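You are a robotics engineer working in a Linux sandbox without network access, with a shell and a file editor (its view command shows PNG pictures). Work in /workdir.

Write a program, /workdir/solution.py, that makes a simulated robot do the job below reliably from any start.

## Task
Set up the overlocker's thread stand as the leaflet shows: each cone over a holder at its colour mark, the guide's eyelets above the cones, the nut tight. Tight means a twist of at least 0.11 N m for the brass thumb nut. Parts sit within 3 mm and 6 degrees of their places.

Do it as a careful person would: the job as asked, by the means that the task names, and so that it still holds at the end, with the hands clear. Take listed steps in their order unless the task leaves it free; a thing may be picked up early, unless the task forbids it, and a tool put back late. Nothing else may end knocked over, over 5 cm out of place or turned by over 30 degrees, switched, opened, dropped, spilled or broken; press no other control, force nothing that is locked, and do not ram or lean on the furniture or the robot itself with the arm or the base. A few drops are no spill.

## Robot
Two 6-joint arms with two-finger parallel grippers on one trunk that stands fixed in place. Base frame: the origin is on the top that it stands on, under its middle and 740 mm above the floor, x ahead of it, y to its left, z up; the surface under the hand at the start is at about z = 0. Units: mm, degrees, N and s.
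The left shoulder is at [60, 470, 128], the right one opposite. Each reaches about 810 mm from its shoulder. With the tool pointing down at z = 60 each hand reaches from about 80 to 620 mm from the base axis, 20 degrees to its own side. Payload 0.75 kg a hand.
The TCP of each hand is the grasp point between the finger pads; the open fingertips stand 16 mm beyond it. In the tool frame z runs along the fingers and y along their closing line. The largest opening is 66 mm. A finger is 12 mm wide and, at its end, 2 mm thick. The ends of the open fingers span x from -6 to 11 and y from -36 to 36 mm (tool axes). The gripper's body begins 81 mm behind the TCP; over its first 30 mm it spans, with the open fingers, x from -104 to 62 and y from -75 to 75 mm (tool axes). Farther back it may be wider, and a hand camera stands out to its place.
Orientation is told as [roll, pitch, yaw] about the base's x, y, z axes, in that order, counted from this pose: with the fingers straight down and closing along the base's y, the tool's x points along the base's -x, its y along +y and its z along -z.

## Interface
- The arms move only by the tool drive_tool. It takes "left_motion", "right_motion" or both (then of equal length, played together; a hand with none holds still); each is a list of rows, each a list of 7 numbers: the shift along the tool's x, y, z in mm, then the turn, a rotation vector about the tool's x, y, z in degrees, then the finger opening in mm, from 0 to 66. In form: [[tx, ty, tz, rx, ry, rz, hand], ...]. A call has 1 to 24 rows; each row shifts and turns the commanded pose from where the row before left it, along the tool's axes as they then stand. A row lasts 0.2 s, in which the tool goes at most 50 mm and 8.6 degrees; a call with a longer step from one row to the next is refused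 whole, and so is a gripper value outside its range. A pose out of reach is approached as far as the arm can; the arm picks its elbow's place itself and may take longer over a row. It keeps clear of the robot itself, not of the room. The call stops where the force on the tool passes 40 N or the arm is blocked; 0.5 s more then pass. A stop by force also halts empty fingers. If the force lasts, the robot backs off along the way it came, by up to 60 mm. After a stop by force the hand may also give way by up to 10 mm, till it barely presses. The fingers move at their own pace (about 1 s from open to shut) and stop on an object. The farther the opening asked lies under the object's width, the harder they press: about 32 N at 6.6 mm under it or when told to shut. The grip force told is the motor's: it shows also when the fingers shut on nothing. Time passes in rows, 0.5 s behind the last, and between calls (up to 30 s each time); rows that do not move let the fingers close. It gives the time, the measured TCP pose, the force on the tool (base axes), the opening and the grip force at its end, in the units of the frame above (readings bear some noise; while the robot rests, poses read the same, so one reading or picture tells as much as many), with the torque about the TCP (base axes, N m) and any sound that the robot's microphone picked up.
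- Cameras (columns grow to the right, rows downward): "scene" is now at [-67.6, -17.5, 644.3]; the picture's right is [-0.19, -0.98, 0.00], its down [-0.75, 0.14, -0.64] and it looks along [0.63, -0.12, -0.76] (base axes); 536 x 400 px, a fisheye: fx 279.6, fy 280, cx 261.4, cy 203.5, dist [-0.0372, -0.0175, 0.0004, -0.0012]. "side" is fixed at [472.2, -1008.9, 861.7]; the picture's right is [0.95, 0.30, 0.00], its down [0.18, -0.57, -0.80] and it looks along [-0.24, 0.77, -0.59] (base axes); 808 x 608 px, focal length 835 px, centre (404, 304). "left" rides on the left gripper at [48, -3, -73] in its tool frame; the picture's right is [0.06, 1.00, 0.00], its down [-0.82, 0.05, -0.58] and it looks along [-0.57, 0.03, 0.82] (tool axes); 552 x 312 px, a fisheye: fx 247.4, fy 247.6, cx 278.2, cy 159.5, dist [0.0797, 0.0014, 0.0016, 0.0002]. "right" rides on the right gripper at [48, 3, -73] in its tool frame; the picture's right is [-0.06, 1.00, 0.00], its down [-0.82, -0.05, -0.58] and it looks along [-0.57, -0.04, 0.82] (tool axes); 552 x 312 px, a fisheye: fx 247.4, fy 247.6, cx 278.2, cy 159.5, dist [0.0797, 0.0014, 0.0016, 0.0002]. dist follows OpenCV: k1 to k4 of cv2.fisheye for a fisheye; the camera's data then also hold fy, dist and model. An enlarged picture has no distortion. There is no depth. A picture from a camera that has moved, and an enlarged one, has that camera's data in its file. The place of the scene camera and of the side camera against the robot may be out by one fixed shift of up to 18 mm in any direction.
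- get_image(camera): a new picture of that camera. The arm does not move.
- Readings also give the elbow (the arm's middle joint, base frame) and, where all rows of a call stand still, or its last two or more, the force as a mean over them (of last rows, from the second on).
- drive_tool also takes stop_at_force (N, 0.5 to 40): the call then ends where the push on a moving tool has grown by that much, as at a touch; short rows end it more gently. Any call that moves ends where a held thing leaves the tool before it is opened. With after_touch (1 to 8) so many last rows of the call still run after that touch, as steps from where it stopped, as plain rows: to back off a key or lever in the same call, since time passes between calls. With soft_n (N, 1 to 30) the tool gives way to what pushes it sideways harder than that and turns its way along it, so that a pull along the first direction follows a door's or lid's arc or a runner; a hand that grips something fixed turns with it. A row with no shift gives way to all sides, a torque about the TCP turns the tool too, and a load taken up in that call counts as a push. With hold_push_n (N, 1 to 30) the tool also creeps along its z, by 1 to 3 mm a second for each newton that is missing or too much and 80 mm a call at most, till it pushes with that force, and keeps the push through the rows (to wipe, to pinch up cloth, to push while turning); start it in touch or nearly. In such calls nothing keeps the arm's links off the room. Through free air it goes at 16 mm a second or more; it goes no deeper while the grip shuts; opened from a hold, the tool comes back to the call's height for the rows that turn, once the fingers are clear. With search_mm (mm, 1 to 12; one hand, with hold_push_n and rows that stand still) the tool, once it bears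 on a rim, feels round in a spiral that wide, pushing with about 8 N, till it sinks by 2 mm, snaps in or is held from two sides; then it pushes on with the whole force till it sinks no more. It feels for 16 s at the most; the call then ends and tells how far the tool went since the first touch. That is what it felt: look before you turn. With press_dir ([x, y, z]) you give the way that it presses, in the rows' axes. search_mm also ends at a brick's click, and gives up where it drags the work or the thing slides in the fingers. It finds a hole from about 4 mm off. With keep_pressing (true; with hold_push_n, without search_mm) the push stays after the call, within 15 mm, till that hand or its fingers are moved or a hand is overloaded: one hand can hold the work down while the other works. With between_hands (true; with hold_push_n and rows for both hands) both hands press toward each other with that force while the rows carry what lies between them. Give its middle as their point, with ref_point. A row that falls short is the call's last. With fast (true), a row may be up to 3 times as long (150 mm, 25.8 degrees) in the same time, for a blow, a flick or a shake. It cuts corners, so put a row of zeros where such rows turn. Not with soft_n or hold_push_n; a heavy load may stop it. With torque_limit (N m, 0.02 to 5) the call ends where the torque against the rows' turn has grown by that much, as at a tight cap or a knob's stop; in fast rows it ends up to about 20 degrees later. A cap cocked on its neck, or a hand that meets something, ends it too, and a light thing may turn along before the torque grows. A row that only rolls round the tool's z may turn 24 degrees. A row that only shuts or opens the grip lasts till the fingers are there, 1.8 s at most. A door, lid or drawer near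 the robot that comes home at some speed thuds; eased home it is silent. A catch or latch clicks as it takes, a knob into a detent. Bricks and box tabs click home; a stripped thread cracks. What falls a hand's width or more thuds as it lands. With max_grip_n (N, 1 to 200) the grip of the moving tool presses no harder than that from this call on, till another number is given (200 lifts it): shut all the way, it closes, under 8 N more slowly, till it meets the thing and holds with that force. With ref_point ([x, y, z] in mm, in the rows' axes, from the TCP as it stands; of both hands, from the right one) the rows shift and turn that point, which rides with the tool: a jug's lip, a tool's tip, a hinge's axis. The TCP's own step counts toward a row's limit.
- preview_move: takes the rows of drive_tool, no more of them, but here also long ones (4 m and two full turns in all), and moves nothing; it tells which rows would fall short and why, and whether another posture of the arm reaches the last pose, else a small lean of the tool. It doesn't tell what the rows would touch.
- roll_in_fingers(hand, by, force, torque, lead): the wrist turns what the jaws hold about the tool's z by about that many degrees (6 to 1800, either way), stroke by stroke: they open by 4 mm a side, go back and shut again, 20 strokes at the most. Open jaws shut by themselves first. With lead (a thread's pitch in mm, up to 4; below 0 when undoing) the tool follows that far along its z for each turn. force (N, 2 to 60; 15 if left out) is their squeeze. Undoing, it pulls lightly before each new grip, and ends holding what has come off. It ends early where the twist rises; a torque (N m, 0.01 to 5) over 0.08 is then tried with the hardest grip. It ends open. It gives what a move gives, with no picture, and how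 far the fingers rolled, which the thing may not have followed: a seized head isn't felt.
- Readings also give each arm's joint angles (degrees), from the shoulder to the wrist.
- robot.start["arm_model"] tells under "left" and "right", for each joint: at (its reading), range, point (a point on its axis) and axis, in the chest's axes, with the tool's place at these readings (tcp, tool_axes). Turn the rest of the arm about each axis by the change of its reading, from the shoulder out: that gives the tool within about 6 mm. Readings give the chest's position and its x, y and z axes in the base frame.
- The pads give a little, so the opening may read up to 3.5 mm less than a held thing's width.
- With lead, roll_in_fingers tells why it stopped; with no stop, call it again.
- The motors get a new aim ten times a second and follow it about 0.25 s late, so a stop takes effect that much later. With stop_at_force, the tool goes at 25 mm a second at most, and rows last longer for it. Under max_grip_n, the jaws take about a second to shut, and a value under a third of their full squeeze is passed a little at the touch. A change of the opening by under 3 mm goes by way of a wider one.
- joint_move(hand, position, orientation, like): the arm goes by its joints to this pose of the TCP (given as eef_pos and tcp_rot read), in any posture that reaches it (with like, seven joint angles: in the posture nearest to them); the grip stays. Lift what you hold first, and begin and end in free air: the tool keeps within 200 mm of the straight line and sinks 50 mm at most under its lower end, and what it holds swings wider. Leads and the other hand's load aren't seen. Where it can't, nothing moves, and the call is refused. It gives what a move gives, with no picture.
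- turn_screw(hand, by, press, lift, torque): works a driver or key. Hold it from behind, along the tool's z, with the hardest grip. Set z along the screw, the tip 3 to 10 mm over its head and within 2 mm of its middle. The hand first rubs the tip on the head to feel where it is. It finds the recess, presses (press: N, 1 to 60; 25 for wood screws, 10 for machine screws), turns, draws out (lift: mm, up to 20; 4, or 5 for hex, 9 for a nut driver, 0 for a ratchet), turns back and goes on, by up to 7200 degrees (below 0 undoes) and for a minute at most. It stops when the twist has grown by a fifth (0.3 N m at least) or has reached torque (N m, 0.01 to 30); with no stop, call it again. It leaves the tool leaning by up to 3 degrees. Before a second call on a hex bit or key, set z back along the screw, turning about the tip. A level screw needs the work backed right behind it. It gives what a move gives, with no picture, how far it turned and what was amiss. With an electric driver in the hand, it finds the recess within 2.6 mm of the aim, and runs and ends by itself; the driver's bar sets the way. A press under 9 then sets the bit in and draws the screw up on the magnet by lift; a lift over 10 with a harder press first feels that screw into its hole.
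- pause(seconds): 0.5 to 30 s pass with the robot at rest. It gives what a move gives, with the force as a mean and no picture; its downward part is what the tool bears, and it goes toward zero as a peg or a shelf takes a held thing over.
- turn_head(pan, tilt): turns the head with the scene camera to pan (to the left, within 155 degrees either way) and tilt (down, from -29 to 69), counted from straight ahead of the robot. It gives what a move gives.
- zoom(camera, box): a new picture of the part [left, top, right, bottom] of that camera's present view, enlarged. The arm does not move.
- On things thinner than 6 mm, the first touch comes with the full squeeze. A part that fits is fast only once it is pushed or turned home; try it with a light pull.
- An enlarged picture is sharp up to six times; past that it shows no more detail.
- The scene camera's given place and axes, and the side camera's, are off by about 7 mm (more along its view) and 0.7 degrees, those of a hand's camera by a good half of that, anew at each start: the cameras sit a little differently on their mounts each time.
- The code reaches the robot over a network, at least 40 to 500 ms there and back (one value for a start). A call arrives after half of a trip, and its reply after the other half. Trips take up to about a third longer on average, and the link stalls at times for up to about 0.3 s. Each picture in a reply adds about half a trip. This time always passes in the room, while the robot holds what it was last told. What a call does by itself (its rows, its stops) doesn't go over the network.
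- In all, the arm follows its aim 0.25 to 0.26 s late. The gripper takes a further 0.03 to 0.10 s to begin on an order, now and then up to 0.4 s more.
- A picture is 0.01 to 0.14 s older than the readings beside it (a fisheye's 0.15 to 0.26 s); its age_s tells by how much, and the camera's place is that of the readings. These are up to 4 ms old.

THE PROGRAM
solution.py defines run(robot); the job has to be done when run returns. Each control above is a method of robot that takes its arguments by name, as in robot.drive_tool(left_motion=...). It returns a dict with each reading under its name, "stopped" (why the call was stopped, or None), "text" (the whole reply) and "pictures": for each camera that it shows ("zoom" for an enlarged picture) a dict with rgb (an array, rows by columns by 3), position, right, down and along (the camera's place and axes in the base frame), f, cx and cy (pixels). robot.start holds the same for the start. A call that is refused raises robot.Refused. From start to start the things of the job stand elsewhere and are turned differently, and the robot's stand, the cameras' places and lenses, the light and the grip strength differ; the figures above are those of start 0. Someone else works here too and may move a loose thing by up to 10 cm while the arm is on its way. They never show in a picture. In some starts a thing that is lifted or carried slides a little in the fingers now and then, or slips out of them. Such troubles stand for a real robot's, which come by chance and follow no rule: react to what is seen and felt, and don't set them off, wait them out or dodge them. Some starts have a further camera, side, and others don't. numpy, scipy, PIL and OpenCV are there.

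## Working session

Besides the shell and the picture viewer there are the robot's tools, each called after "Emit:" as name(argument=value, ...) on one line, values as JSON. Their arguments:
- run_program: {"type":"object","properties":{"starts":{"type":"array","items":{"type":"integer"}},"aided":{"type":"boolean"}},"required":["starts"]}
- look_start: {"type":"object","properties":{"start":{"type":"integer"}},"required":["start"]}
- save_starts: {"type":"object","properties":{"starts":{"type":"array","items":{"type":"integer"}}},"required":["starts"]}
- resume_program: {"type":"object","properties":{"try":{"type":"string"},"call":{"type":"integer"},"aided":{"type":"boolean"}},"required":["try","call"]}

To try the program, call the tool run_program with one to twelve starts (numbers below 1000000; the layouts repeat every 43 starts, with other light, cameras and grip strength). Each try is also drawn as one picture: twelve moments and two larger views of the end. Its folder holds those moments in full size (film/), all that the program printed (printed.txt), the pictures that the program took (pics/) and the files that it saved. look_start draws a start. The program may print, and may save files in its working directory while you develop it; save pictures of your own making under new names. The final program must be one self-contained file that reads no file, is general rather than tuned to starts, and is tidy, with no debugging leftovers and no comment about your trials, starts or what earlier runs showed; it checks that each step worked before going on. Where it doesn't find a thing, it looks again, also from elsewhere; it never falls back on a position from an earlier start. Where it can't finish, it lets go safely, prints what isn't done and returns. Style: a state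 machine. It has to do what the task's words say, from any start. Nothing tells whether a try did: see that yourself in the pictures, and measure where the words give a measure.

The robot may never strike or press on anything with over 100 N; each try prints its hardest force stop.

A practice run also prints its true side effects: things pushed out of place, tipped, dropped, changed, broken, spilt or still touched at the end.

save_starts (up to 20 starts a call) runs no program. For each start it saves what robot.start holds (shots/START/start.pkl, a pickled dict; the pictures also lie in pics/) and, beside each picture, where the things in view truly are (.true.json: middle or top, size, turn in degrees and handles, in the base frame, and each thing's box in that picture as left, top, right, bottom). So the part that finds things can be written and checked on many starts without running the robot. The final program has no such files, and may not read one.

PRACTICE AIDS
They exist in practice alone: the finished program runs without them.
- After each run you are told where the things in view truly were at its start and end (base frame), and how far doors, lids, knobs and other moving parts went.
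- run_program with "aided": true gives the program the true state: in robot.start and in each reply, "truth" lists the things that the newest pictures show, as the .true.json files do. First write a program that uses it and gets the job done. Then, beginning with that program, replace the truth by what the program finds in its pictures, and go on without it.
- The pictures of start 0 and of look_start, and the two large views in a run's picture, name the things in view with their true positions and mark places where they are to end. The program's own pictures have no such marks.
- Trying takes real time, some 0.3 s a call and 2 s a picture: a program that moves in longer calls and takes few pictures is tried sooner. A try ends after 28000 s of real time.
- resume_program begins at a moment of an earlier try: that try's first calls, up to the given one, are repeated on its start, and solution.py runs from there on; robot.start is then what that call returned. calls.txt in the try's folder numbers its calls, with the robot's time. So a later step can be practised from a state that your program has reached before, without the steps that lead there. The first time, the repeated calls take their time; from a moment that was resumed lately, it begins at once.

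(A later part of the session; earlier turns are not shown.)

```bash
cd /workdir && cat src/j_job.py
```

```text
# ----------------------------------------------------------------------------------- the job

MOST_TROUBLES = 30
MOST_MOVES = 8          # of one part
TIGHT = 0.15            # N m; the twist to which the nut is turned
RUN_DOWN = 1750.0       # degrees after which the nut is still clear of the guide
LONGEST_RUN = 5000.0
# From where the left hand's camera looks for lost parts: x, y and heading. The right mirrors it.
VANTAGES = ((260, 330, -40), (430, 260, -90), (150, 150, 0), (200, 450, 0))
# From where a hand's camera looks at the plate: off the arm's bearing, lean and height.
CALIBRATIONS = ((0, 0, 190), (-45, 12, 175), (45, 0, 200), (0, 25, 175), (20, 10, 220), (-20, 5, 230),
                (0, 15, 240))


class Job:
    """The state machine. Each state is a method that returns the next state."""

    def __init__(self, robot):
        self.robot, self.head, self.scene = robot, Head(robot), None
        self.arms = [Arm(robot, hand) for hand in ("left", "right")]
        self.part = self.seat = self.grip = self.goal = None    # the transfer under way
        self.held = None            # the part's pose in the tool's frame while it is carried
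        self.attempts = 0           # to get the held part into its seat
        self.turned = 0.0           # how far the nut has been turned
        self.tight, self.square = False, True
        self.troubles = collections.Counter()   # by the name of the state

    def run(self):
        state = self.prepare
        while state:
            state = self.step(state)

    def step(self, state):
        try:
            return state()
        except (Trouble, self.robot.Refused, ValueError) as trouble:
            print(f"{state.__name__}: {trouble}")
            self.troubles[state.__name__] += 1
        if sum(self.troubles.values()) <= MOST_TROUBLES:
            return self.recover
        return self.report if state == self.finish else self.finish

    # Moves that several states use.

    def travel(self, arm, goal, opening=None):
        """Takes a hand to a pose: low if it carries a part, else over all that could stand there."""
        balls = hand_balls(max(arm.opening, opening or 0))
        loaded = self.held is not None and arm is self.grip.arm
        if loaded:
            load = apply(self.held, self.part.kind.outline)
            balls = np.r_[balls, np.c_[load, np.ones(len(load))]]
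        height = 155.0 if apart(goal, arm.tool) > 110 and not loaded else 0.0
        room = self.scene.room(self.part if loaded else None)
        arm.move(*find_route(arm, goal, room, balls, height), opening=opening)

    def park(self, arm):
        if not arm.parked():
            self.travel(arm, arm.parking())

    def approach(self, arm, goal, opening=OPEN):
        """Takes an empty hand to a pose, once the other is out of the way."""
        self.park(self.arms[arm is self.arms[0]])
        arm.sync()
        self.travel(arm, goal, opening)

    def overlook(self, view=HEAD_VIEWS[0]):
        """Clears the head's view and takes a picture."""
        for arm in self.arms:
            self.park(arm)
        self.head.look(*view)

    def close_in(self):
        """Takes the hand before the part, and measures it from there; gives how far off it was."""
        part, grip = self.part, self.grip
        self.approach(grip.arm, backed(grip.tool(part.pose), grip.standoff))
        for slack in (9, 28):
            seen = self.measure(grip.arm, part, part.pose, slack)
            if seen is not None:
                moved = norm(grip.tool(seen)[:3, 3] - grip.tool(part.pose)[:3, 3])
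                part.place(seen)
                return moved
        part.doubt()
        raise Trouble(f"the {part.kind.name} is not where it was")

    def seize(self):
        """Grips the part that the hand stands before."""
        part, grip, arm = self.part, self.grip, self.grip.arm
        tool = grip.tool(part.pose)
        arm.move(backed(tool, grip.standoff - 25), arm.raised(tool, 8), opening=grip.opening, pace=0.5)
        arm.creep(grip.pad, apply(tool, grip.pad), gap=2, tolerance=1.0)
        arm.lower(apply(arm.tool, grip.pad)[2] - apply(tool, grip.pad)[2])
        arm.grip(0)
        if abs(arm.opening - grip.width) > 5.5:
            raise Trouble(f"the fingers miss the {part.kind.name}")
        self.held = inv(arm.tool) @ part.pose
        self.held[1, 3] -= apply(self.held, grip.pinch)[1]

    def confirm_hold(self):
        if not self.grip.arm.holds():
            raise Trouble(f"the {self.part.kind.name} is not in the fingers")

    def foot_height(self):
        return (self.grip.arm.tool @ self.held)[2, 3]

    def carrying_at(self, height):
        """The tool's pose with the held part over its goal, its foot at this height."""
        return shifted(self.goal, UP * (height - self.goal[2, 3])) @ inv(self.held)

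    def enter(self, mouth):
        """Lowers the held part into a mouth at this height; if it bears on the rim, tries beside."""
        arm, foot, tool = self.grip.arm, self.held[:3, 3], self.carrying_at(mouth)
        hops = [y * Y_AXIS for y in (1.4, -1.4, 2.8, -2.8)]
        if mouth == self.part.kind.mouth:
            hops = [1.7 * level(a) for a in range(0, 360, 60)]
            arm.move(shifted(tool, HOVER * UP), pace=0.3)
        for hop in [np.zeros(3)] + hops:
            aim = shifted(tool, self.goal[:3, :3] @ hop)
            arm.move(arm.raised(aim, 7), pace=0.15)
            arm.creep(foot, apply(aim, foot), gap=2.5, tolerance=0.5)
            arm.lower(self.foot_height() - mouth + 8)
            for turn, radius in enumerate((2.5, 4)):
                if self.foot_height() > mouth - 3.5:
                    arm.stir(foot, radius, 180 * turn)
            if self.foot_height() < mouth - 3.5:
                return True
            arm.lower(-4)
        return False

    def sink(self):
        """Takes the held part down from its mouth into its seat; True if it gets there."""
        arm, kind, foot = self.grip.arm, self.part.kind, self.held[:3, 3]
        tool = self.carrying_at(kind.seat)
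        if kind in CONES.values():      # it has play on its holder
            arm.move(arm.raised(tool, 6), pace=0.2)
            arm.creep(foot, apply(tool, foot), gap=2, tolerance=0.6)
            arm.lower(self.foot_height() - kind.seat + 1)
        elif kind is NUT:
            arm.lower(self.foot_height() - kind.seat + 2)
        else:
            drift = ((arm.tool @ self.held) - self.goal)[:3, 3] * (1, 1, 0)
            arm.move(shifted(tool, drift / 2 + 2 * UP), pace=0.2, free=False)
            arm.lower(min(self.foot_height() - kind.seat + 8, 16))
        return self.foot_height() < kind.seat + 3.5

    # Looks that several states use.

    def measure(self, arm, part, guess, slack, turn=3):
        """The pose of a part at rest, which may be off the guess by slack and turn, or None."""
        kind, step, shift = part.kind, max(1, slack / 14), max(8, slack)
        sight = Sight(arm, grown(apply(guess, kind.outline), slack + 4))
        if part.astray():
            near = around(guess, pose(apply(guess, kind.height / 2 * UP)), sliding(slack, step, 9, 3))
            sigma = (shift, shift, shift, 8, 8, 8)
        else:
            near = guess @ twists(sliding(slack, step, turn * bool(kind.period), turn / 3))
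            sigma = (shift, shift, 2, 0.5, 0.5, turn)
        seen = sight.find(kind.shape, guess, sigma, near, self.scene.things(part))
        return seen.pose if seen.support > 0.62 and seen.count > 30 else None

    def measure_hold(self):
        """The part's pose in the tool's frame, or None. It may have slid or swung in the fingers."""
        arm, kind = self.grip.arm, self.part.kind
        slides = grid((14, 2), (0, 1), (20, 2), (0, 1), (24, 4)) + (0, 0, 14, 0, 0)
        for offsets, slack in ((grid((4, 1), (1, 1), (5, 1), (0, 1), (6, 1.5)), 3), (slides, 15)):
            guess = arm.tool @ self.held
            sight = Sight(arm, grown(apply(guess, kind.outline), 2 * slack))
            near = around(guess, sight.tool @ pose(PINCH), offsets)
            seen = sight.find(kind.shape, guess, [slack] * 6, near, self.scene.things(self.part))
            if seen.support > 0.66:
                return inv(sight.tool) @ seen.pose
        return None

    def fix_stand(self, arm):
        """Calibrates an arm on the plate and on what stands on it."""
        stand, loaded = self.scene.stand, self.held is not None
        shape, others = self.scene.landmark(self.part if loaded else None)
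        others += [(self.part.kind.shape, arm.tool @ self.held)] if loaded else []
        outline = apply(stand, shape.edges(apply(inv(stand), arm.tool[:3, 3]))[:, :3])
        return Sight(arm, outline).fix_stand(shape, stand, others)

    def fix_stud(self, arm, kind, where):
        """Corrects an arm by where its camera sees the stud, past the guide or the nut at a pose."""
        stud = self.scene.stand @ pose(NUT.mouth * UP)
        sight = Sight(arm, apply(stud, np.r_[grown(0 * UP, 25), grown(-45 * UP, 45)]))
        others = [(cone.shape, self.scene.part_of(cone).pose) for cone in CONES.values()]
        near = stud @ twists(grid((4, 1), (4, 1), (3, 1.5), (0, 1), (0, 1), (4.5, 1.5)))
        seen = sight.find(MATES[kind], stud, (2, 2, 2, 0.8, 0.8, 3), near,
                          others + [(kind.shape, where)])
        if seen.support > 0.6 and seen.count > 40:
            arm.foot = arm.foot + (stud - seen.pose)[:3, 3]

    def eyes(self):
        """Cameras at one place after another: the head's turned about, then the hands'."""
        for view in HEAD_VIEWS:
            self.overlook(view)
            yield self.head
        for arm, (x, y, yaw) in itertools.product(self.arms, VANTAGES):
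            side = np.sign(arm.chain.shoulder[1])
            tool = pose((x, side * y, 270), tool_rotation(side * yaw))
            if ease(arm, [tool], self.scene.room(), hand_balls(OPEN)) > 0.7:
                self.approach(arm, tool)
                yield HandEye(arm, self.head)

    def follow_traces(self, part, visited):
        """Takes a hand's camera to each place where a lost part may be, the latest first."""
        for trace in part.traces[::-1]:
            place = apply(trace, part.kind.height / 2 * UP) * (1, 1, 0) + 20 * UP
            if part.pose is None and all(norm(place - other) > 60 for other in visited):
                visited.append(place)
                views = views_of(self.arms, place, [self.scene.robot_body] + self.scene.things())
                if views:
                    arm, tool = views[(part.searches + part.doubts) % len(views)]
                    self.approach(arm, tool)
                    self.scene.seek_near(HandEye(arm, self.head), part, place)

    def plan(self, seat, early=False):
        """Sets up a transfer for a seat, or to a spot on the way there; False if there is none.

        Early, it sets up only a transfer of a part that the steps before it would put out of reach."""
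        def rooms(part):
            now = self.scene.room(part)
            return now, self.scene.room_at(seat.step) if early else now

        parts = sorted((part for part in self.scene.loose(seat.kind) if not part.astray()),
                       key=lambda part: apart(part.pose, seat.pose))
        plans = [(plan_transfer(self.arms, seat.kind, part.pose, seat.pose, rooms(part)[1]), part)
                 for part in parts]
        best, part = max(plans, key=lambda plan: plan[0].score, default=(Transfer(), None))
        if best.score < 0.5 and parts and parts[0].moves < MOST_MOVES:
            relay = plan_relay(self.arms, seat.kind, parts[0].pose, seat.pose, *rooms(parts[0]))
            if relay.score > 1.35 * best.score:
                return self.adopt(relay, parts[0])
        if early and part:
            part.cleared = best.score > 0
            return False
        return self.adopt(best, part, seat) or any(self.rescue(part) for part in parts)

    def rescue(self, part):
        """Sets up a transfer to a free spot for a part in a bad place; False if there is none."""
        seat = next(seat for seat in self.scene.open_seats() if seat.kind is part.kind)
        room = self.scene.room(part)
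        grips = any_grips(self.arms, part.kind, part.pose, room) if part.moves < MOST_MOVES else []
        return self.adopt(plan_rescue(part.kind, grips, part.pose, seat.pose, room), part)

    def adopt(self, transfer, part, seat=None):
        self.part, self.seat, self.grip, self.goal = part, seat, transfer.grip, transfer.goal
        return transfer.score > 0

    # The states.

    def prepare(self):
        """Parks the arms, and finds the stand and its colour marks."""
        for arm in self.arms:
            arm.sync()
            arm.move(arm.parking(), opening=OPEN)
        for pan, tilt in HEAD_VIEWS:
            self.head.look(pan, tilt)
            if (stand := self.head.find_plate()) is not None:
                self.scene = Scene(self.arms, stand, self.head.marks(stand))
                return self.survey
        raise Trouble("the plate is not to be seen")

    def survey(self):
        self.overlook()
        return self.take_stock

    def take_stock(self):
        """Makes sure that each loose part is where it was, and looks for those that are not."""
        self.scene.verify(self.head)
        self.scene.seek(self.head)
        if not any(part.pose is None or part.dropped for part in self.scene.parts):
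            self.head.remember()
        return self.calibrate if any(len(arm.sightings) < 2 for arm in self.arms) else self.choose

    def calibrate(self):
        """Each hand's camera looks at its fingertips and at the plate from several postures."""
        middle = apply(self.scene.stand, PLATE_MIDDLE)
        for arm, (i, (askew, lean, height)) in itertools.product(self.arms, enumerate(CALIBRATIONS)):
            yaw = heading(middle - arm.chain.shoulder) + askew
            place = middle - (90 + 3 * lean) * level(yaw) + height * UP
            tool = arm.drawn_in(pose(place, tool_rotation(yaw, lean)), 0, slack=45)
            enough = len(arm.sightings) >= 4 and arm.finger_fits
            if enough or ease(arm, [tool], self.scene.room(), hand_balls(OPEN)) < 1:
                continue
            self.approach(arm, tool, 30 if i % 2 else OPEN)
            if len(arm.finger_fits) < 2:
                tips = itertools.product((-15, 15), vec(1, -1) * (arm.opening / 2 + 16), (22, -10))
                Sight(arm, apply(arm.tool, list(tips))).fix_fingers()
            self.fix_stand(arm)
        if any(len(arm.sightings) < 2 for arm in self.arms):
            raise Trouble("a hand's camera does not find the plate")
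        return self.choose

    def choose(self):
        """Picks what to do next: the first open seat's part, or what is left once all are seated."""
        seats, self.grip = self.scene.open_seats(), None
        if not self.square:
            return self.straighten
        if not seats:
            return self.finish if self.tight or self.turned >= LONGEST_RUN else self.tighten
        step = seats[0].step
        if any(part.searches < 1 + (part.kind in STEPS[step]) for part in self.scene.lost()):
            return self.search
        if any(self.rescue(part) for part in self.scene.parts if part.astray()):
            return self.fetch
        for seat in seats[-2:]:
            if 0 < step < seat.step and not self.scene.part_of(seat.kind).cleared:
                if self.plan(seat, early=True):
                    return self.fetch
        for seat in seats:
            if seat.step == step and self.plan(seat):
                return self.fetch
        doubtful = [part for kind in STEPS[step] for part in self.scene.loose(kind)]
        if not doubtful:
            return self.finish
        for part in doubtful:
            part.doubt()
        raise Trouble(f"no {doubtful[0].kind.name} is within reach")

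    def search(self):
        """Looks for the lost parts from other places, and closely where there is a trace of them."""
        visited = collections.defaultdict(list)
        for eye in self.eyes():
            self.scene.seek(eye, thorough=True)
            for part in self.scene.lost():
                self.follow_traces(part, visited[part])
            if not self.scene.lost():
                break
        for part in self.scene.lost():
            part.searches += 1
        return self.choose

    def fetch(self):
        """Looks at the part from close by, grips it and lifts it."""
        if self.close_in() > 8:
            return self.choose
        arm, lift = self.grip.arm, lift_for(self.part.kind, self.part.pose)
        self.seize()
        arm.move(shifted(arm.tool, UP * lift), pace=0.4, free=False)
        self.confirm_hold()
        self.attempts = 0
        return self.carry

    def carry(self):
        """Takes the part over its goal."""
        hover = self.carrying_at(HOVER + (self.part.kind.mouth if self.seat else self.goal[2, 3]))
        if self.seat and self.part.kind is GUIDE:       # it would hide the stud
            hover = shifted(hover, -22 * self.goal[:3, 0])
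        self.travel(self.grip.arm, hover)
        self.confirm_hold()
        return self.align

    def align(self):
        """Measures how the part sits in the fingers, and where the stand is."""
        arm, kind, held = self.grip.arm, self.part.kind, self.measure_hold()
        self.confirm_hold()
        if held is None and self.seat:
            raise Trouble(f"the {kind.name} does not sit well in the fingers")
        if held is not None:
            change, self.held = untwist(inv(self.held) @ held), held
            if max(norm(change[:3]), norm(change[3:5])) > 7 and self.attempts < 4:
                self.attempts += 1
                return self.carry
        self.fix_stand(arm)
        if self.seat and kind in MATES:
            self.fix_stud(arm, kind, arm.tool @ self.held)
        return self.insert if self.seat else self.set_down

    def insert(self):
        """Puts the part into its seat; where that fails, it rises for another look."""
        kind = self.part.kind
        mouths = [kind.mouth] + [UPPER.seat + UPPER_TENON] * (kind is GUIDE)
        if all(self.enter(mouth) for mouth in mouths) and self.sink():
            self.confirm_hold()
            return self.release
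        self.grip.arm.move(self.carrying_at(kind.mouth + HOVER), pace=0.3, free=False)
        self.attempts += 1
        if self.attempts >= 4:
            raise Trouble(f"the {kind.name} does not go into its seat")
        return self.carry

    def set_down(self):
        """Sets the part on the table."""
        arm, height = self.grip.arm, self.goal[2, 3]
        arm.move(arm.raised(self.carrying_at(height), 5), pace=0.15)
        arm.lower(self.foot_height() - height + 4)
        self.confirm_hold()
        return self.release

    def release(self):
        self.part.put(self.goal)
        self.held = None
        self.grip.arm.withdraw(self.grip.standoff)
        return self.check if self.seat else self.survey

    def check(self):
        """Looks whether the part is in its seat, from the hand and then from the head."""
        part, seat, height = self.part, self.seat, self.goal[2, 3]
        on_masts = part.kind in MATES       # these may be left leaning
        near = self.measure(self.grip.arm, part, self.goal, 14 if on_masts else 6, 6)
        part.pose = self.goal if near is None else near
        self.overlook()
        seen = self.head.examine(part.kind, upright(*part.pose[:2, 3], height, yaw_of(self.goal)),
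                                 self.scene.things(part), sigma=(8, 8, 0.3, 0.2, 0.2, 4))
        if seen.support < 0.75 and near is None:
            part.lose(dropped=True)
            raise Trouble(f"the {part.kind.name} is not where it was put")
        if abs(part.pose[2, 3] - height) > 3.5:
            raise Trouble(f"the {part.kind.name} is not all the way down")
        best = near if seen.support < 0.75 else seen.pose
        part.pose = upright(*best[:2, 3], height, yaw_of(best))
        off = apart(part.pose, seat.pose)
        if off > (16 if on_masts else 5):
            raise Trouble(f"the {part.kind.name} is {off:.0f} mm off its seat")
        if part.kind in CONES.values() and off > 2 and self.attempts < 6:
            return self.centre
        part.seat, part.dropped, self.square = seat, False, not on_masts or off < 3.5
        return self.take_stock

    def centre(self):
        """Shifts a cone in its play on the holder, by as much as it was seen off its seat."""
        part, seat = self.part, self.seat.pose
        off = (part.pose - seat)[:2, 3]
        self.attempts += 2
        self.close_in()
        self.goal = upright(*(part.pose[:2, 3] - off), seat[2, 3], yaw_of(part.pose))
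        self.seize()
        self.sink()
        return self.release

    def tighten(self):
        """Turns the nut down stroke by stroke, till it has twice resisted with the full twist.

        The strokes carry the guide round in its play, so it is set straight shortly before the
        nut clamps it, and again at the end."""
        nut = self.scene.part_of(NUT)
        pinch = nut.seat.pose[:3, 3] + (NUT_TOP - THREAD_LENGTH) * UP
        self.grip = stroke = plan_stroke(self.arms, pinch, self.scene.room_at(STEPS.index([LOWER])))
        arm, stops = stroke.arm, 0
        self.approach(arm, backed(stroke.tool(0), 50))
        self.fix_stud(arm, NUT, nut.pose)
        arm.move(stroke.tool(0), opening=38, pace=0.3)
        pause_at, self.square = RUN_DOWN if self.turned < RUN_DOWN else LONGEST_RUN, False
        while stops < 2 and self.turned < pause_at:
            arm.follow(arm.joints_for(stroke.arc(stroke.swing)))
            arm.grip(0)
            if abs(arm.opening - NUT.widths[0]) > 4:
                raise Trouble("the fingers miss the nut")
            resists = arm.wind(stroke.arc(-stroke.swing, 4 if stops else 7.5, press=1.5), TIGHT)
            arm.grip(33)
            arm.sync()
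            stops = stops + 1 if resists else 0
            self.turned += 0 if resists else 2 * stroke.swing
        arm.follow(arm.joints_for(stroke.arc(0)))
        arm.withdraw()
        self.tight = stops == 2
        nut.pose = shifted(nut.seat.pose, -THREAD_LENGTH * UP)
        return self.straighten

    def straighten(self):
        """Grips the guide's bar as it should stand: that turns it in its play and rights the masts."""
        guide = self.scene.part_of(GUIDE)
        seat, room = guide.seat.pose, self.scene.room_at(guide.seat.step)
        grips = [Grip(arm, GUIDE, turn, lean, (1, y, 0)) for arm in self.arms for y in (78, -78)
                 for turn in (90, -90) for lean in (0, 10, 20, 30, 40, -10, -20, -30)]
        self.grip = grip = max(grips, key=lambda grip: grip.rate(seat, room))
        arm = grip.arm
        self.approach(arm, backed(grip.tool(seat), grip.standoff))
        self.fix_stand(arm)
        arm.move(grip.tool(seat), pace=0.3)
        arm.grip(30)
        arm.grip(0)
        arm.withdraw(grip.standoff)
        seen = self.measure(arm, guide, seat, 4)
        most = min(4.0, 1.1 + 0.5 * self.troubles["straighten"])
        if seen is None or apart(seen, seat) > 3 or abs(yaw_of(inv(seat) @ seen)) > most:
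            raise Trouble("the guide does not stand straight")
        guide.pose, self.square = seen, True
        return self.check_nut if self.tight else self.choose

    def check_nut(self):
        """Looks whether the tight nut bears on the guide."""
        down = self.scene.part_of(GUIDE).pose @ pose(GUIDE_TOP * UP)
        sight = Sight(self.grip.arm, apply(down, grown(8 * UP, 22)))
        seen = sight.find(NUT.shape, down, (0.3, 0.3, 4, 0.3, 0.3, 1),
                          down @ twists(grid((1, 1), (1, 1), (6, 0.5))))
        if seen.support > 0.6 and (seen.pose - down)[2, 3] > 2:
            self.tight = False
            raise Trouble("the nut sticks above the guide")
        return self.choose

    def recover(self):
        """After a trouble: sets a held part aside or frees the hands, and takes stock anew."""
        grip, next_state = self.grip, self.survey if self.scene else self.prepare
        if grip:
            grip.arm.failures[grip.kind, grip.lean] += 1
        for arm in self.arms:
            arm.sync()
        if self.held is not None:
            grip.arm.grip(0)
            if grip.arm.holds():
                return self.set_aside
            if self.seat and apart(grip.arm.tool @ self.held, self.goal) < 15:
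                next_state = self.check     # it may have fallen into its seat
            self.part.lose(dropped=True)
            self.part.traces.append(grip.arm.tool @ self.held)
            self.held = None
        for arm in self.arms:
            if not arm.parked():
                with contextlib.suppress(Trouble):      # the arm may be at the end of its range
                    arm.withdraw()
        return next_state

    def set_aside(self):
        """Finds a free spot for the held part."""
        arm, kind = self.grip.arm, self.part.kind
        now, room = arm.tool @ self.held, self.scene.room(self.part)
        if self.seat and apart(now, self.goal) < 20 and now[2, 3] < kind.mouth + HOVER / 2:
            arm.move(shifted(arm.tool, UP * lift_for(kind, now)), pace=0.3, free=False)
        self.grip.held = self.held
        transfer = plan_rescue(kind, [(1.0, self.grip)], now, now, room)
        if transfer.score <= 0:
            raise Trouble(f"there is no spot for the {kind.name}")
        self.adopt(transfer, self.part)
        return self.carry

    def finish(self):
        """Lets go of all and clears the hands."""
        if self.held is not None:
            self.grip.arm.put_down(self.foot_height())
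            self.held = None
        for arm in self.arms if self.scene else ():
            if arm.aim_opening < OPEN:
                arm.withdraw()
            self.park(arm)
        return self.report

    def report(self):
        undone = ["the stand is not found"]
        if self.scene:
            undone = [f"no {seat.kind.name} in its seat" for seat in self.scene.open_seats()]
        undone += ["the nut is not tight"] * (not self.tight)
        undone += ["the guide is askew"] * (not self.square)
        print("Not done: " + "; ".join(undone) if undone else "The thread stand is set up.")


def run(robot):
    Job(robot).run()
```

```bash
cd /workdir && cat src/a_base.py src/b_vision.py
```

```text
"""Sets up an overlocker's thread stand: holders, cones, two masts, the guide and the nut.

The head camera maps the table. The hand cameras then measure, by fitting edge models of the
parts to their pictures, where a part lies, how it sits in the fingers and where its seat is.
Poses are 4x4 matrices; units are mm, degrees and N.
"""
import collections
import contextlib
import itertools
import math

import cv2
import numpy as np
from scipy.spatial import ConvexHull
from scipy.spatial.transform import Rotation

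# ---------------------------------------------------------------------------------- geometry

X_AXIS, Y_AXIS, UP = np.eye(3)
TOOL_DOWN = np.diag([-1.0, 1.0, -1.0])


def vec(*values):
    return np.array(values, float)


def norm(v):
    return float(np.linalg.norm(v))


def unit(v):
    return v / np.maximum(np.linalg.norm(v, axis=-1, keepdims=True), 1e-9)


def wrap(angle, period=360.0):
    return (angle + period / 2) % period - period / 2


def rot(rotvec):
    return Rotation.from_rotvec(rotvec, degrees=True).as_matrix()


def rotvec(matrix):
    return Rotation.from_matrix(matrix[:3, :3]).as_rotvec(degrees=True)


def pose(position=(0, 0, 0), rotation=np.eye(3)):
    out = np.eye(4)
    out[:3, :3], out[:3, 3] = rotation, position
    return out


def upright(x, y, z=0.0, yaw=0.0):
    return pose((x, y, z), rot(UP * yaw))


def inv(p):
    return pose(-p[:3, :3].T @ p[:3, 3], p[:3, :3].T)


def apply(p, points):
    return np.asarray(points, float) @ p[:3, :3].T + p[:3, 3]


def twist(x):
    """The pose of a shift x[:3] and a rotation vector x[3:]."""
    return pose(x[:3], rot(x[3:]))


def twists(rows):
    """Many twists at once; columns left out are zero."""
    rows = np.pad(rows, ((0, 0), (0, 6 - rows.shape[1])))
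    out = np.tile(np.eye(4), (len(rows), 1, 1))
    out[:, :3, :3], out[:, :3, 3] = rot(rows[:, 3:]), rows[:, :3]
    return out


def untwist(p):
    return np.r_[p[:3, 3], rotvec(p)]


def shifted(p, by):
    return pose(p[:3, 3] + by, p[:3, :3])


def backed(tool, distance):
    return tool @ pose((0, 0, -distance))


def heading(v):
    return math.degrees(math.atan2(v[1], v[0]))


def yaw_of(p):
    return heading(p[:3, 0])


def apart(p, q):
    """The horizontal distance between two poses."""
    return norm((p - q)[:2, 3])


def level(angle):
    """The horizontal unit vector of a heading."""
    return vec(math.cos(math.radians(angle)), math.sin(math.radians(angle)), 0)


def tool_rotation(yaw, lean=0.0):
    """Fingers down, the camera looking toward the heading yaw, the tips swung that way by lean."""
    return rot(UP * yaw) @ rot(-Y_AXIS * lean) @ TOOL_DOWN


# ------------------------------------------------------------------------------------ vision

BRIGHT, EITHER, DARK = 1, 0, -1     # how the inner side of an edge looks against the outer


class View:
    """A picture with its lens. Its frame has x to the right, y down and z along the view."""

    def __init__(self, picture):
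        self.rgb = np.asarray(picture["rgb"], np.float32)
        self.size = vec(self.rgb.shape[1], self.rgb.shape[0])
        self.f = vec(picture["f"], picture.get("fy", picture["f"]))
        self.dist = picture["dist"] if picture.get("model") == "fisheye" else None
        self.centre = vec(picture["cx"], picture["cy"]) - 0.5
        axes = np.array([picture["right"], picture["down"], picture["along"]], float).T
        self.pose = pose(picture["position"], Rotation.from_matrix(axes).as_matrix())
        self.tones = cv2.GaussianBlur(self.rgb, (0, 0), 0.7) + 24.0

    def _bend(self, angle):
        return angle * (1 + sum(k * angle ** (2 * i + 2) for i, k in enumerate(self.dist)))

    def project(self, points):
        flat, depth = points[..., :2], points[..., 2:]
        if self.dist is None:
            return self.centre + self.f * flat / np.maximum(depth, 1e-3)
        radius = np.maximum(np.linalg.norm(flat, axis=-1, keepdims=True), 1e-9)
        angle = np.minimum(np.arctan2(radius, depth), 1.45)
        return self.centre + self.f * flat / radius * self._bend(angle)

    def rays(self, pixels):
        flat = (np.asarray(pixels, float) - self.centre) / self.f
        if self.dist is not None:
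            radius = np.maximum(np.linalg.norm(flat, axis=-1, keepdims=True), 1e-9)
            table = np.linspace(0, 1.4, 1400)
            flat = flat / radius * np.tan(np.interp(radius, self._bend(table), table))
        return unit(np.concatenate([flat, np.ones_like(flat[..., :1])], -1))

    def contains(self, pixels, border=3.0):
        inside = np.all((pixels > border) & (pixels < self.size - 1 - border), axis=-1)
        if self.dist is not None:
            inside &= np.linalg.norm(pixels - self.centre, axis=-1) < 0.5 * self.size[0] - border
        return inside

    @staticmethod
    def sample(image, pixels):
        grid = pixels.reshape(-1, pixels.shape[-2], 2).astype(np.float32)
        out = cv2.remap(image, grid, None, cv2.INTER_LINEAR, borderMode=cv2.BORDER_REPLICATE)
        return out.reshape(pixels.shape[:-1] + image.shape[2:])


class Shape:
    """The visible edges of a rigid part, and the convex solids with which it hides things."""

    def __init__(self, step=2.0):
        self.step = step
        self.straight = []      # point, tangent, normal a, normal b, rounding, tone, crease, weight
        self.lathes = []
        self.solids = []        # plane normals and offsets
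        self._table = None

    def line(self, a, b, face_a, face_b, rounding=0.0, tone=EITHER, crease=True, weight=1.0):
        a, b = np.array(a, float), np.array(b, float)
        count = max(2, round(norm(b - a) / self.step - 0.26))
        for t in (np.arange(count) + 0.5) / count:
            self.straight.append(np.r_[a + t * (b - a), unit(b - a), face_a, face_b,
                                       rounding, tone, crease, weight])

    def rectangle(self, centre, size, tone, weight=1.0):
        """The outline of a mark or a hole on a face that looks up."""
        for side, along, half, span in ((X_AXIS, Y_AXIS, size[0] / 2, size[1] / 2),
                                        (Y_AXIS, X_AXIS, size[1] / 2, size[0] / 2)):
            for out in (side, -side):
                middle, reach = np.array(centre, float) + out * half, along * (span - 0.5)
                self.line(middle - reach, middle + reach, UP, UP + 1e-3 * out, 0, tone, True, weight)

    def box(self, centre, size, rounding=0.0, tone=EITHER, crease=False, weight=1.0, foot=True):
        centre, half = np.array(centre, float), np.array(size, float) / 2
        axes = np.eye(3)
        self.solid(np.r_[axes, -axes], np.r_[centre + half, half - centre])
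        for i, j, k in ((2, 0, 1), (2, 1, 0), (0, 1, 2)):
            for si, sj in itertools.product((1, -1), repeat=2):
                if weight and (foot or i != 2 or si > 0):
                    a, b = si * axes[i], sj * axes[j]
                    middle = centre + a * (half[i] - rounding) + b * (half[j] - rounding)
                    reach = axes[k] * (half[k] - max(rounding, 0.5))
                    self.line(middle - reach, middle + reach, a, b, rounding, tone, crease, weight)

    def lathe(self, profile, at=(0, 0), tone=EITHER, creases=None, weight=1.0, solid=True):
        """A convex body of revolution: (radius, height) from the foot up.

        creases gives, for a corner of the profile, the tone of the face over it against the one
        under it."""
        profile, at = np.array(profile, float), vec(*at, 0)
        along = np.diff(profile, axis=0)
        normals = np.r_[[[0, -1]], unit(np.c_[along[:, 1], -along[:, 0]]), [[0, 1]]]
        if weight:
            self.lathes.append((profile, normals, at, tone, creases or {}, weight))
        if solid:
            ring = np.array([level(a) for a in range(0, 360, 20)])
            planes = [[-UP, UP]] + [ring * n[0] + UP * n[1] for n in normals[1:-1]]
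            offsets = [[-profile[0, 1], profile[-1, 1]]]
            offsets += [np.full(len(ring), n @ p) for n, p in zip(normals[1:-1], profile)]
            planes = np.concatenate(planes)
            self.solid(planes, np.concatenate(offsets) + planes @ at)

    def circle(self, centre, radius, tone, weight=1.0):
        """The rim of a hole or a spot on a face that looks up."""
        count = max(12, round(2 * math.pi * radius / self.step - 0.26))
        for angle in np.arange(count) * 360 / count:
            out = level(angle)
            self.straight.append(np.r_[centre + radius * out, np.cross(UP, out), UP,
                                       UP + 1e-3 * out, 0, tone, True, weight])

    def hull(self, points):
        planes = np.unique(ConvexHull(points).equations.round(5), axis=0)
        self.solid(planes[:, :3], -planes[:, 3])

    def solid(self, normals, offsets):
        self.solids.append((np.array(normals, float), np.array(offsets, float)))

    def add(self, other, shift=(0, 0, 0), edges=True):
        shift = np.array(shift, float)
        self.solids += [(n, d + n @ shift) for n, d in other.solids]
        if edges:
            self.straight += [np.r_[row[:3] + shift, row[3:]] for row in other.straight]
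            self.lathes += [(p, n, at + shift, *rest) for p, n, at, *rest in other.lathes]
        self._table = None
        return self

    def edges(self, eye):
        """Rows of point, tangent, outward direction, tone and weight (0 where no edge shows)."""
        rows = [self._straight_edges(eye)] if self.straight else []
        for lathe in self.lathes:
            rows += self._lathe_edges(eye, *lathe)
        return np.concatenate(rows)

    def _straight_edges(self, eye):
        if self._table is None:
            self._table = np.array(self.straight)
        point, tangent, a, b, rest = np.split(self._table, [3, 6, 9, 12], axis=1)
        rounding, tone, crease, weight = rest.T
        sight = unit(eye - point)
        sees_a, sees_b = np.sum(sight * a, 1) > 0, np.sum(sight * b, 1) > 0
        outline = sees_a != sees_b
        across = unit(np.cross(tangent, sight))
        across *= np.sign(np.sum(across * (a + b), 1))[:, None]
        out = np.where(outline[:, None], across, unit(b - a))
        point = point + rounding[:, None] * np.where(outline[:, None], across, unit(a + b))
        facing = np.minimum(np.sum(sight * a, 1), np.sum(sight * b, 1)) > 0.15
        tone = np.where(outline | (np.sum(a * b, 1) > 0.9), tone, EITHER)
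        return np.c_[point, tangent, out, tone, weight * (outline | (facing & (crease > 0)))]

    def _lathe_edges(self, eye, profile, normals, at, tone, creases, weight):
        eye, rows = eye - at, []
        for i, (radius, height) in enumerate(profile):
            angles = np.linspace(0, 2 * np.pi, max(12, round(6.3 * radius / self.step)), False)
            ring = np.c_[np.cos(angles), np.sin(angles), 0 * angles]
            point = radius * ring + height * UP
            under, over = (ring * n[0] + UP * n[1] for n in normals[i:i + 2])
            sight = unit(eye - point)
            low, high = np.sum(sight * under, 1), np.sum(sight * over, 1)
            outline = (low > 0) != (high > 0)
            crease = (low > 0.05) & (high > 0.05) & (i in creases)
            rows.append(np.c_[point + at, np.cross(UP, ring),
                              np.where(outline[:, None], under + over, under - over),
                              np.where(outline, tone, creases.get(i, EITHER)),
                              weight * (outline | crease)])
        for low, high, (out, up) in zip(profile, profile[1:], normals[1:]):
            cosine = (out * low[0] - up * (eye[2] - low[1])) / (out * norm(eye[:2]) + 1e-9)
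            count = max(1, round(norm(high - low) / self.step - 0.26))
            line = low + np.outer((np.arange(count) + 0.5) / count, high - low)
            for side in (1, -1):
                ring = level(heading(eye) + side * math.degrees(math.acos(np.clip(cosine, -1, 1))))
                rest = np.r_[out * UP - up * ring, out * ring + up * UP, tone,
                             weight * (abs(cosine) < 0.99)]
                rows.append(np.c_[np.outer(line[:, 0], ring) + np.outer(line[:, 1], UP) + at,
                                  np.tile(rest, (count, 1))])
        return rows

    def hides(self, eye, points, margin):
        """Which points lie behind this shape, grown by margin, for an eye (all in its frame)."""
        hidden = np.zeros(len(points), bool)
        for normals, offsets in self.solids:
            start = normals @ eye - offsets - margin
            rate = (points - eye) @ normals.T
            cross = -start / np.where(np.abs(rate) < 1e-9, 1e-9, rate)
            enter = np.where(rate < 0, cross, 0).max(1)
            leave = np.where(rate >= 0, cross, 1).min(1)
            hidden |= enter < np.minimum(leave, 1)
        return hidden


class Posed(Shape):
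    """A shape at a pose in another frame."""

    def __init__(self, shape, at):
        super().__init__()
        self.shape, self.at = shape, at
        for normals, offsets in shape.solids:
            normals = normals @ at[:3, :3].T
            self.solid(normals, offsets + normals @ at[:3, 3])

    def edges(self, eye):
        rows, turn = self.shape.edges(apply(inv(self.at), eye)), self.at[:3, :3].T
        return np.c_[apply(self.at, rows[:, :3]), rows[:, 3:6] @ turn, rows[:, 6:9] @ turn, rows[:, 9:]]


class Silhouette(Shape):
    """A shape that hides all that is in line with it, even what lies before it."""

    def hides(self, eye, points, margin):
        return super().hides(eye, eye + 4 * (points - eye), margin + 1.5)


class Fit:
    """A fitted pose, with the share of the expected edges that the pictures show there."""

    def __init__(self, where, support=0.0, count=0, information=None):
        self.pose, self.support, self.count, self.information = where, support, count, information


def visible_edges(shape, where, covers, margin):
    """The edges of a shape at a pose in the camera's frame, less those hidden by the covers."""
    eye = inv(where)[:3, 3]
    rows = shape.edges(eye)
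    index = np.flatnonzero(rows[:, 10] > 0)
    rows = rows[index]
    lifted = rows[:, :3] + 0.4 * unit(rows[:, 6:9]) + 1.5 * unit(eye - rows[:, :3])
    shown = ~shape.hides(eye, lifted, -0.1)
    points = apply(where, rows[:, :3])
    for cover, at in covers:
        back = inv(at)
        shown &= ~cover.hides(back[:3, 3], apply(back, points), margin)
    shown &= points[:, 2] > 15
    return rows[shown], index[shown]


def image_edges(view, rows, where):
    """Pixel, outward normal and tangent in a view of each edge sample."""
    pixel = view.project(apply(where, rows[:, :3]))
    tangent = unit(view.project(apply(where, rows[:, :3] + 0.1 * rows[:, 3:6])) - pixel)
    normal = np.c_[-tangent[:, 1], tangent[:, 0]]
    out = view.project(apply(where, rows[:, :3] + 0.1 * unit(rows[:, 6:9]))) - pixel
    return pixel, normal * np.where(np.sum(normal * out, 1) < 0, -1, 1)[:, None], tangent


def edge_strength(step, tone):
    """How well a colour step from inside to outside agrees with the tone of an edge."""
    agrees = (tone == EITHER) | (step[..., 2] * tone < 0)
    return np.linalg.norm(step, axis=-1) * agrees


def match_edges(view, rows, where, reach):
    """For each sample the pixel of the nearest fitting edge within reach, and its strength."""
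    pixel, normal, tangent = image_edges(view, rows, where)
    offsets = np.arange(-reach - 1.5, reach + 1.6, 0.5)
    grid = pixel[:, None] + offsets[:, None] * normal[:, None]
    profile = sum(view.sample(view.tones, grid + k * tangent[:, None]) for k in (-1.2, 0, 1.2)) / 3
    height = edge_strength((profile[:, 4:] - profile[:, :-4]) / 2, rows[:, 9:10])
    strength = height[:, 1:-1] / profile[:, 3:-3].mean(2)
    offsets = offsets[2:-2]
    left, mid, right = height[:, :-2], height[:, 1:-1], height[:, 2:]
    merit = np.sqrt(strength) * ((mid >= left) & (mid > right)) / (1 + (offsets[1:-1] / reach) ** 2)
    best, each = merit.argmax(1), np.arange(len(rows))
    left, mid, right = left[each, best], mid[each, best], right[each, best]
    fine = 0.25 * (left - right) / np.minimum(left - 2 * mid + right, -1e-9)
    found = pixel + (offsets[best + 1] + np.clip(fine, -0.5, 0.5))[:, None] * normal
    return found, strength[each, best] * (merit[each, best] > 0), view.contains(pixel)


def fit(shape, views, guess, sigma, covers=(), reaches=(8, 4, 2.5, 2), start=None):
    """Refines a shape's pose in the camera's frame on views taken from one place.

    sigma is how far the shape may be off the guess, along and about its own axes."""
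    prior = np.diag(1 / np.array(sigma, float) ** 2)
    where = guess if start is None else start
    for reach in reaches:
        rows, _ = visible_edges(shape, where, covers, 1.0 + reach / 4)
        parts, expected = [], 0.0
        for view in views if len(rows) else ():
            found, strength, inside = match_edges(view, rows, where, reach)
            good = inside & (strength > 0.012)
            parts.append(np.c_[rows[good, :6], view.rays(found[good]), strength[good],
                               rows[good, 10], np.full(good.sum(), view.f[0])])
            expected += rows[inside, 10].sum()
        if sum(map(len, parts)) < 8:
            return Fit(where)
        point, tangent, ray, rest = np.split(np.concatenate(parts), [3, 6, 9], axis=1)
        strength, worth, focal = rest.T
        trust = np.minimum(strength / 0.06, 1) * worth
        for width in np.geomspace(reach, max(0.5, reach / 5), 5):
            plane = unit(np.cross(ray @ where[:3, :3], tangent))
            sight = point - inv(where)[:3, 3]
            scale = focal / np.linalg.norm(sight, axis=1)
            miss = np.sum(plane * sight, 1) * scale
            slope = np.c_[plane, np.radians(np.cross(point, plane))] * scale[:, None]
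            weight = trust / (1 + (miss / width) ** 2) ** 2 / max(1.0, reach / 3) ** 2
            information = slope.T @ (slope * weight[:, None]) + prior
            pull = slope.T @ (weight * miss) + prior @ untwist(inv(guess) @ where)
            where = where @ twist(-np.linalg.solve(information, pull))
    close = np.abs(miss) < np.clip(focal / 500, 0.9, 1.5)
    support = np.sum((np.minimum(strength / 0.03, 1) * worth)[close]) / expected
    return Fit(where, float(support), int(close.sum()), information)


def search(shape, views, candidates, covers=(), blur=1.5, keep=3, apart=3.0):
    """The best few of many nearby poses in the camera's frame, by the edges under their outline."""
    candidates = np.asarray(candidates)
    middle = candidates[len(candidates) // 2]
    rows, _ = visible_edges(shape, middle, covers, 2.0)
    if len(rows) < 8:
        return []
    rows = rows[::1 + len(rows) // 220]
    points = np.einsum("cij,nj->cni", candidates[:, :3, :3], rows[:, :3]) + candidates[:, None, :3, 3]
    score = np.zeros(len(candidates))
    for view in views:
        _, normal, _ = image_edges(view, rows, middle)
        soft = np.log(cv2.GaussianBlur(view.tones, (0, 0), blur))
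        pixels, reach = view.project(points), 1.2 * blur * normal
        step = view.sample(soft, pixels + reach) - view.sample(soft, pixels - reach)
        strength = edge_strength(step, rows[:, 9])
        score += (strength / (strength + 0.25) * view.contains(pixels)) @ rows[:, 10]
    best = []
    for i in np.argsort(-score)[:400]:
        if all(np.abs(points[i] - points[j]).max() > apart for j in best):
            best.append(i)
            if len(best) == keep:
                break
    return list(candidates[best])


def grid(*spans):
    """All combinations of offsets, for (half range, step) pairs."""
    return np.array(list(itertools.product(
        *(np.arange(-round(half / step), round(half / step) + 1) * step for half, step in spans))))


def sliding(span, step, turn=0.0, turn_step=1.0):
    """The twists of a thing that is slid and turned on the table."""
    return grid((span, step), (span, step), (0, 1), (0, 1), (0, 1), (turn, turn_step))
```

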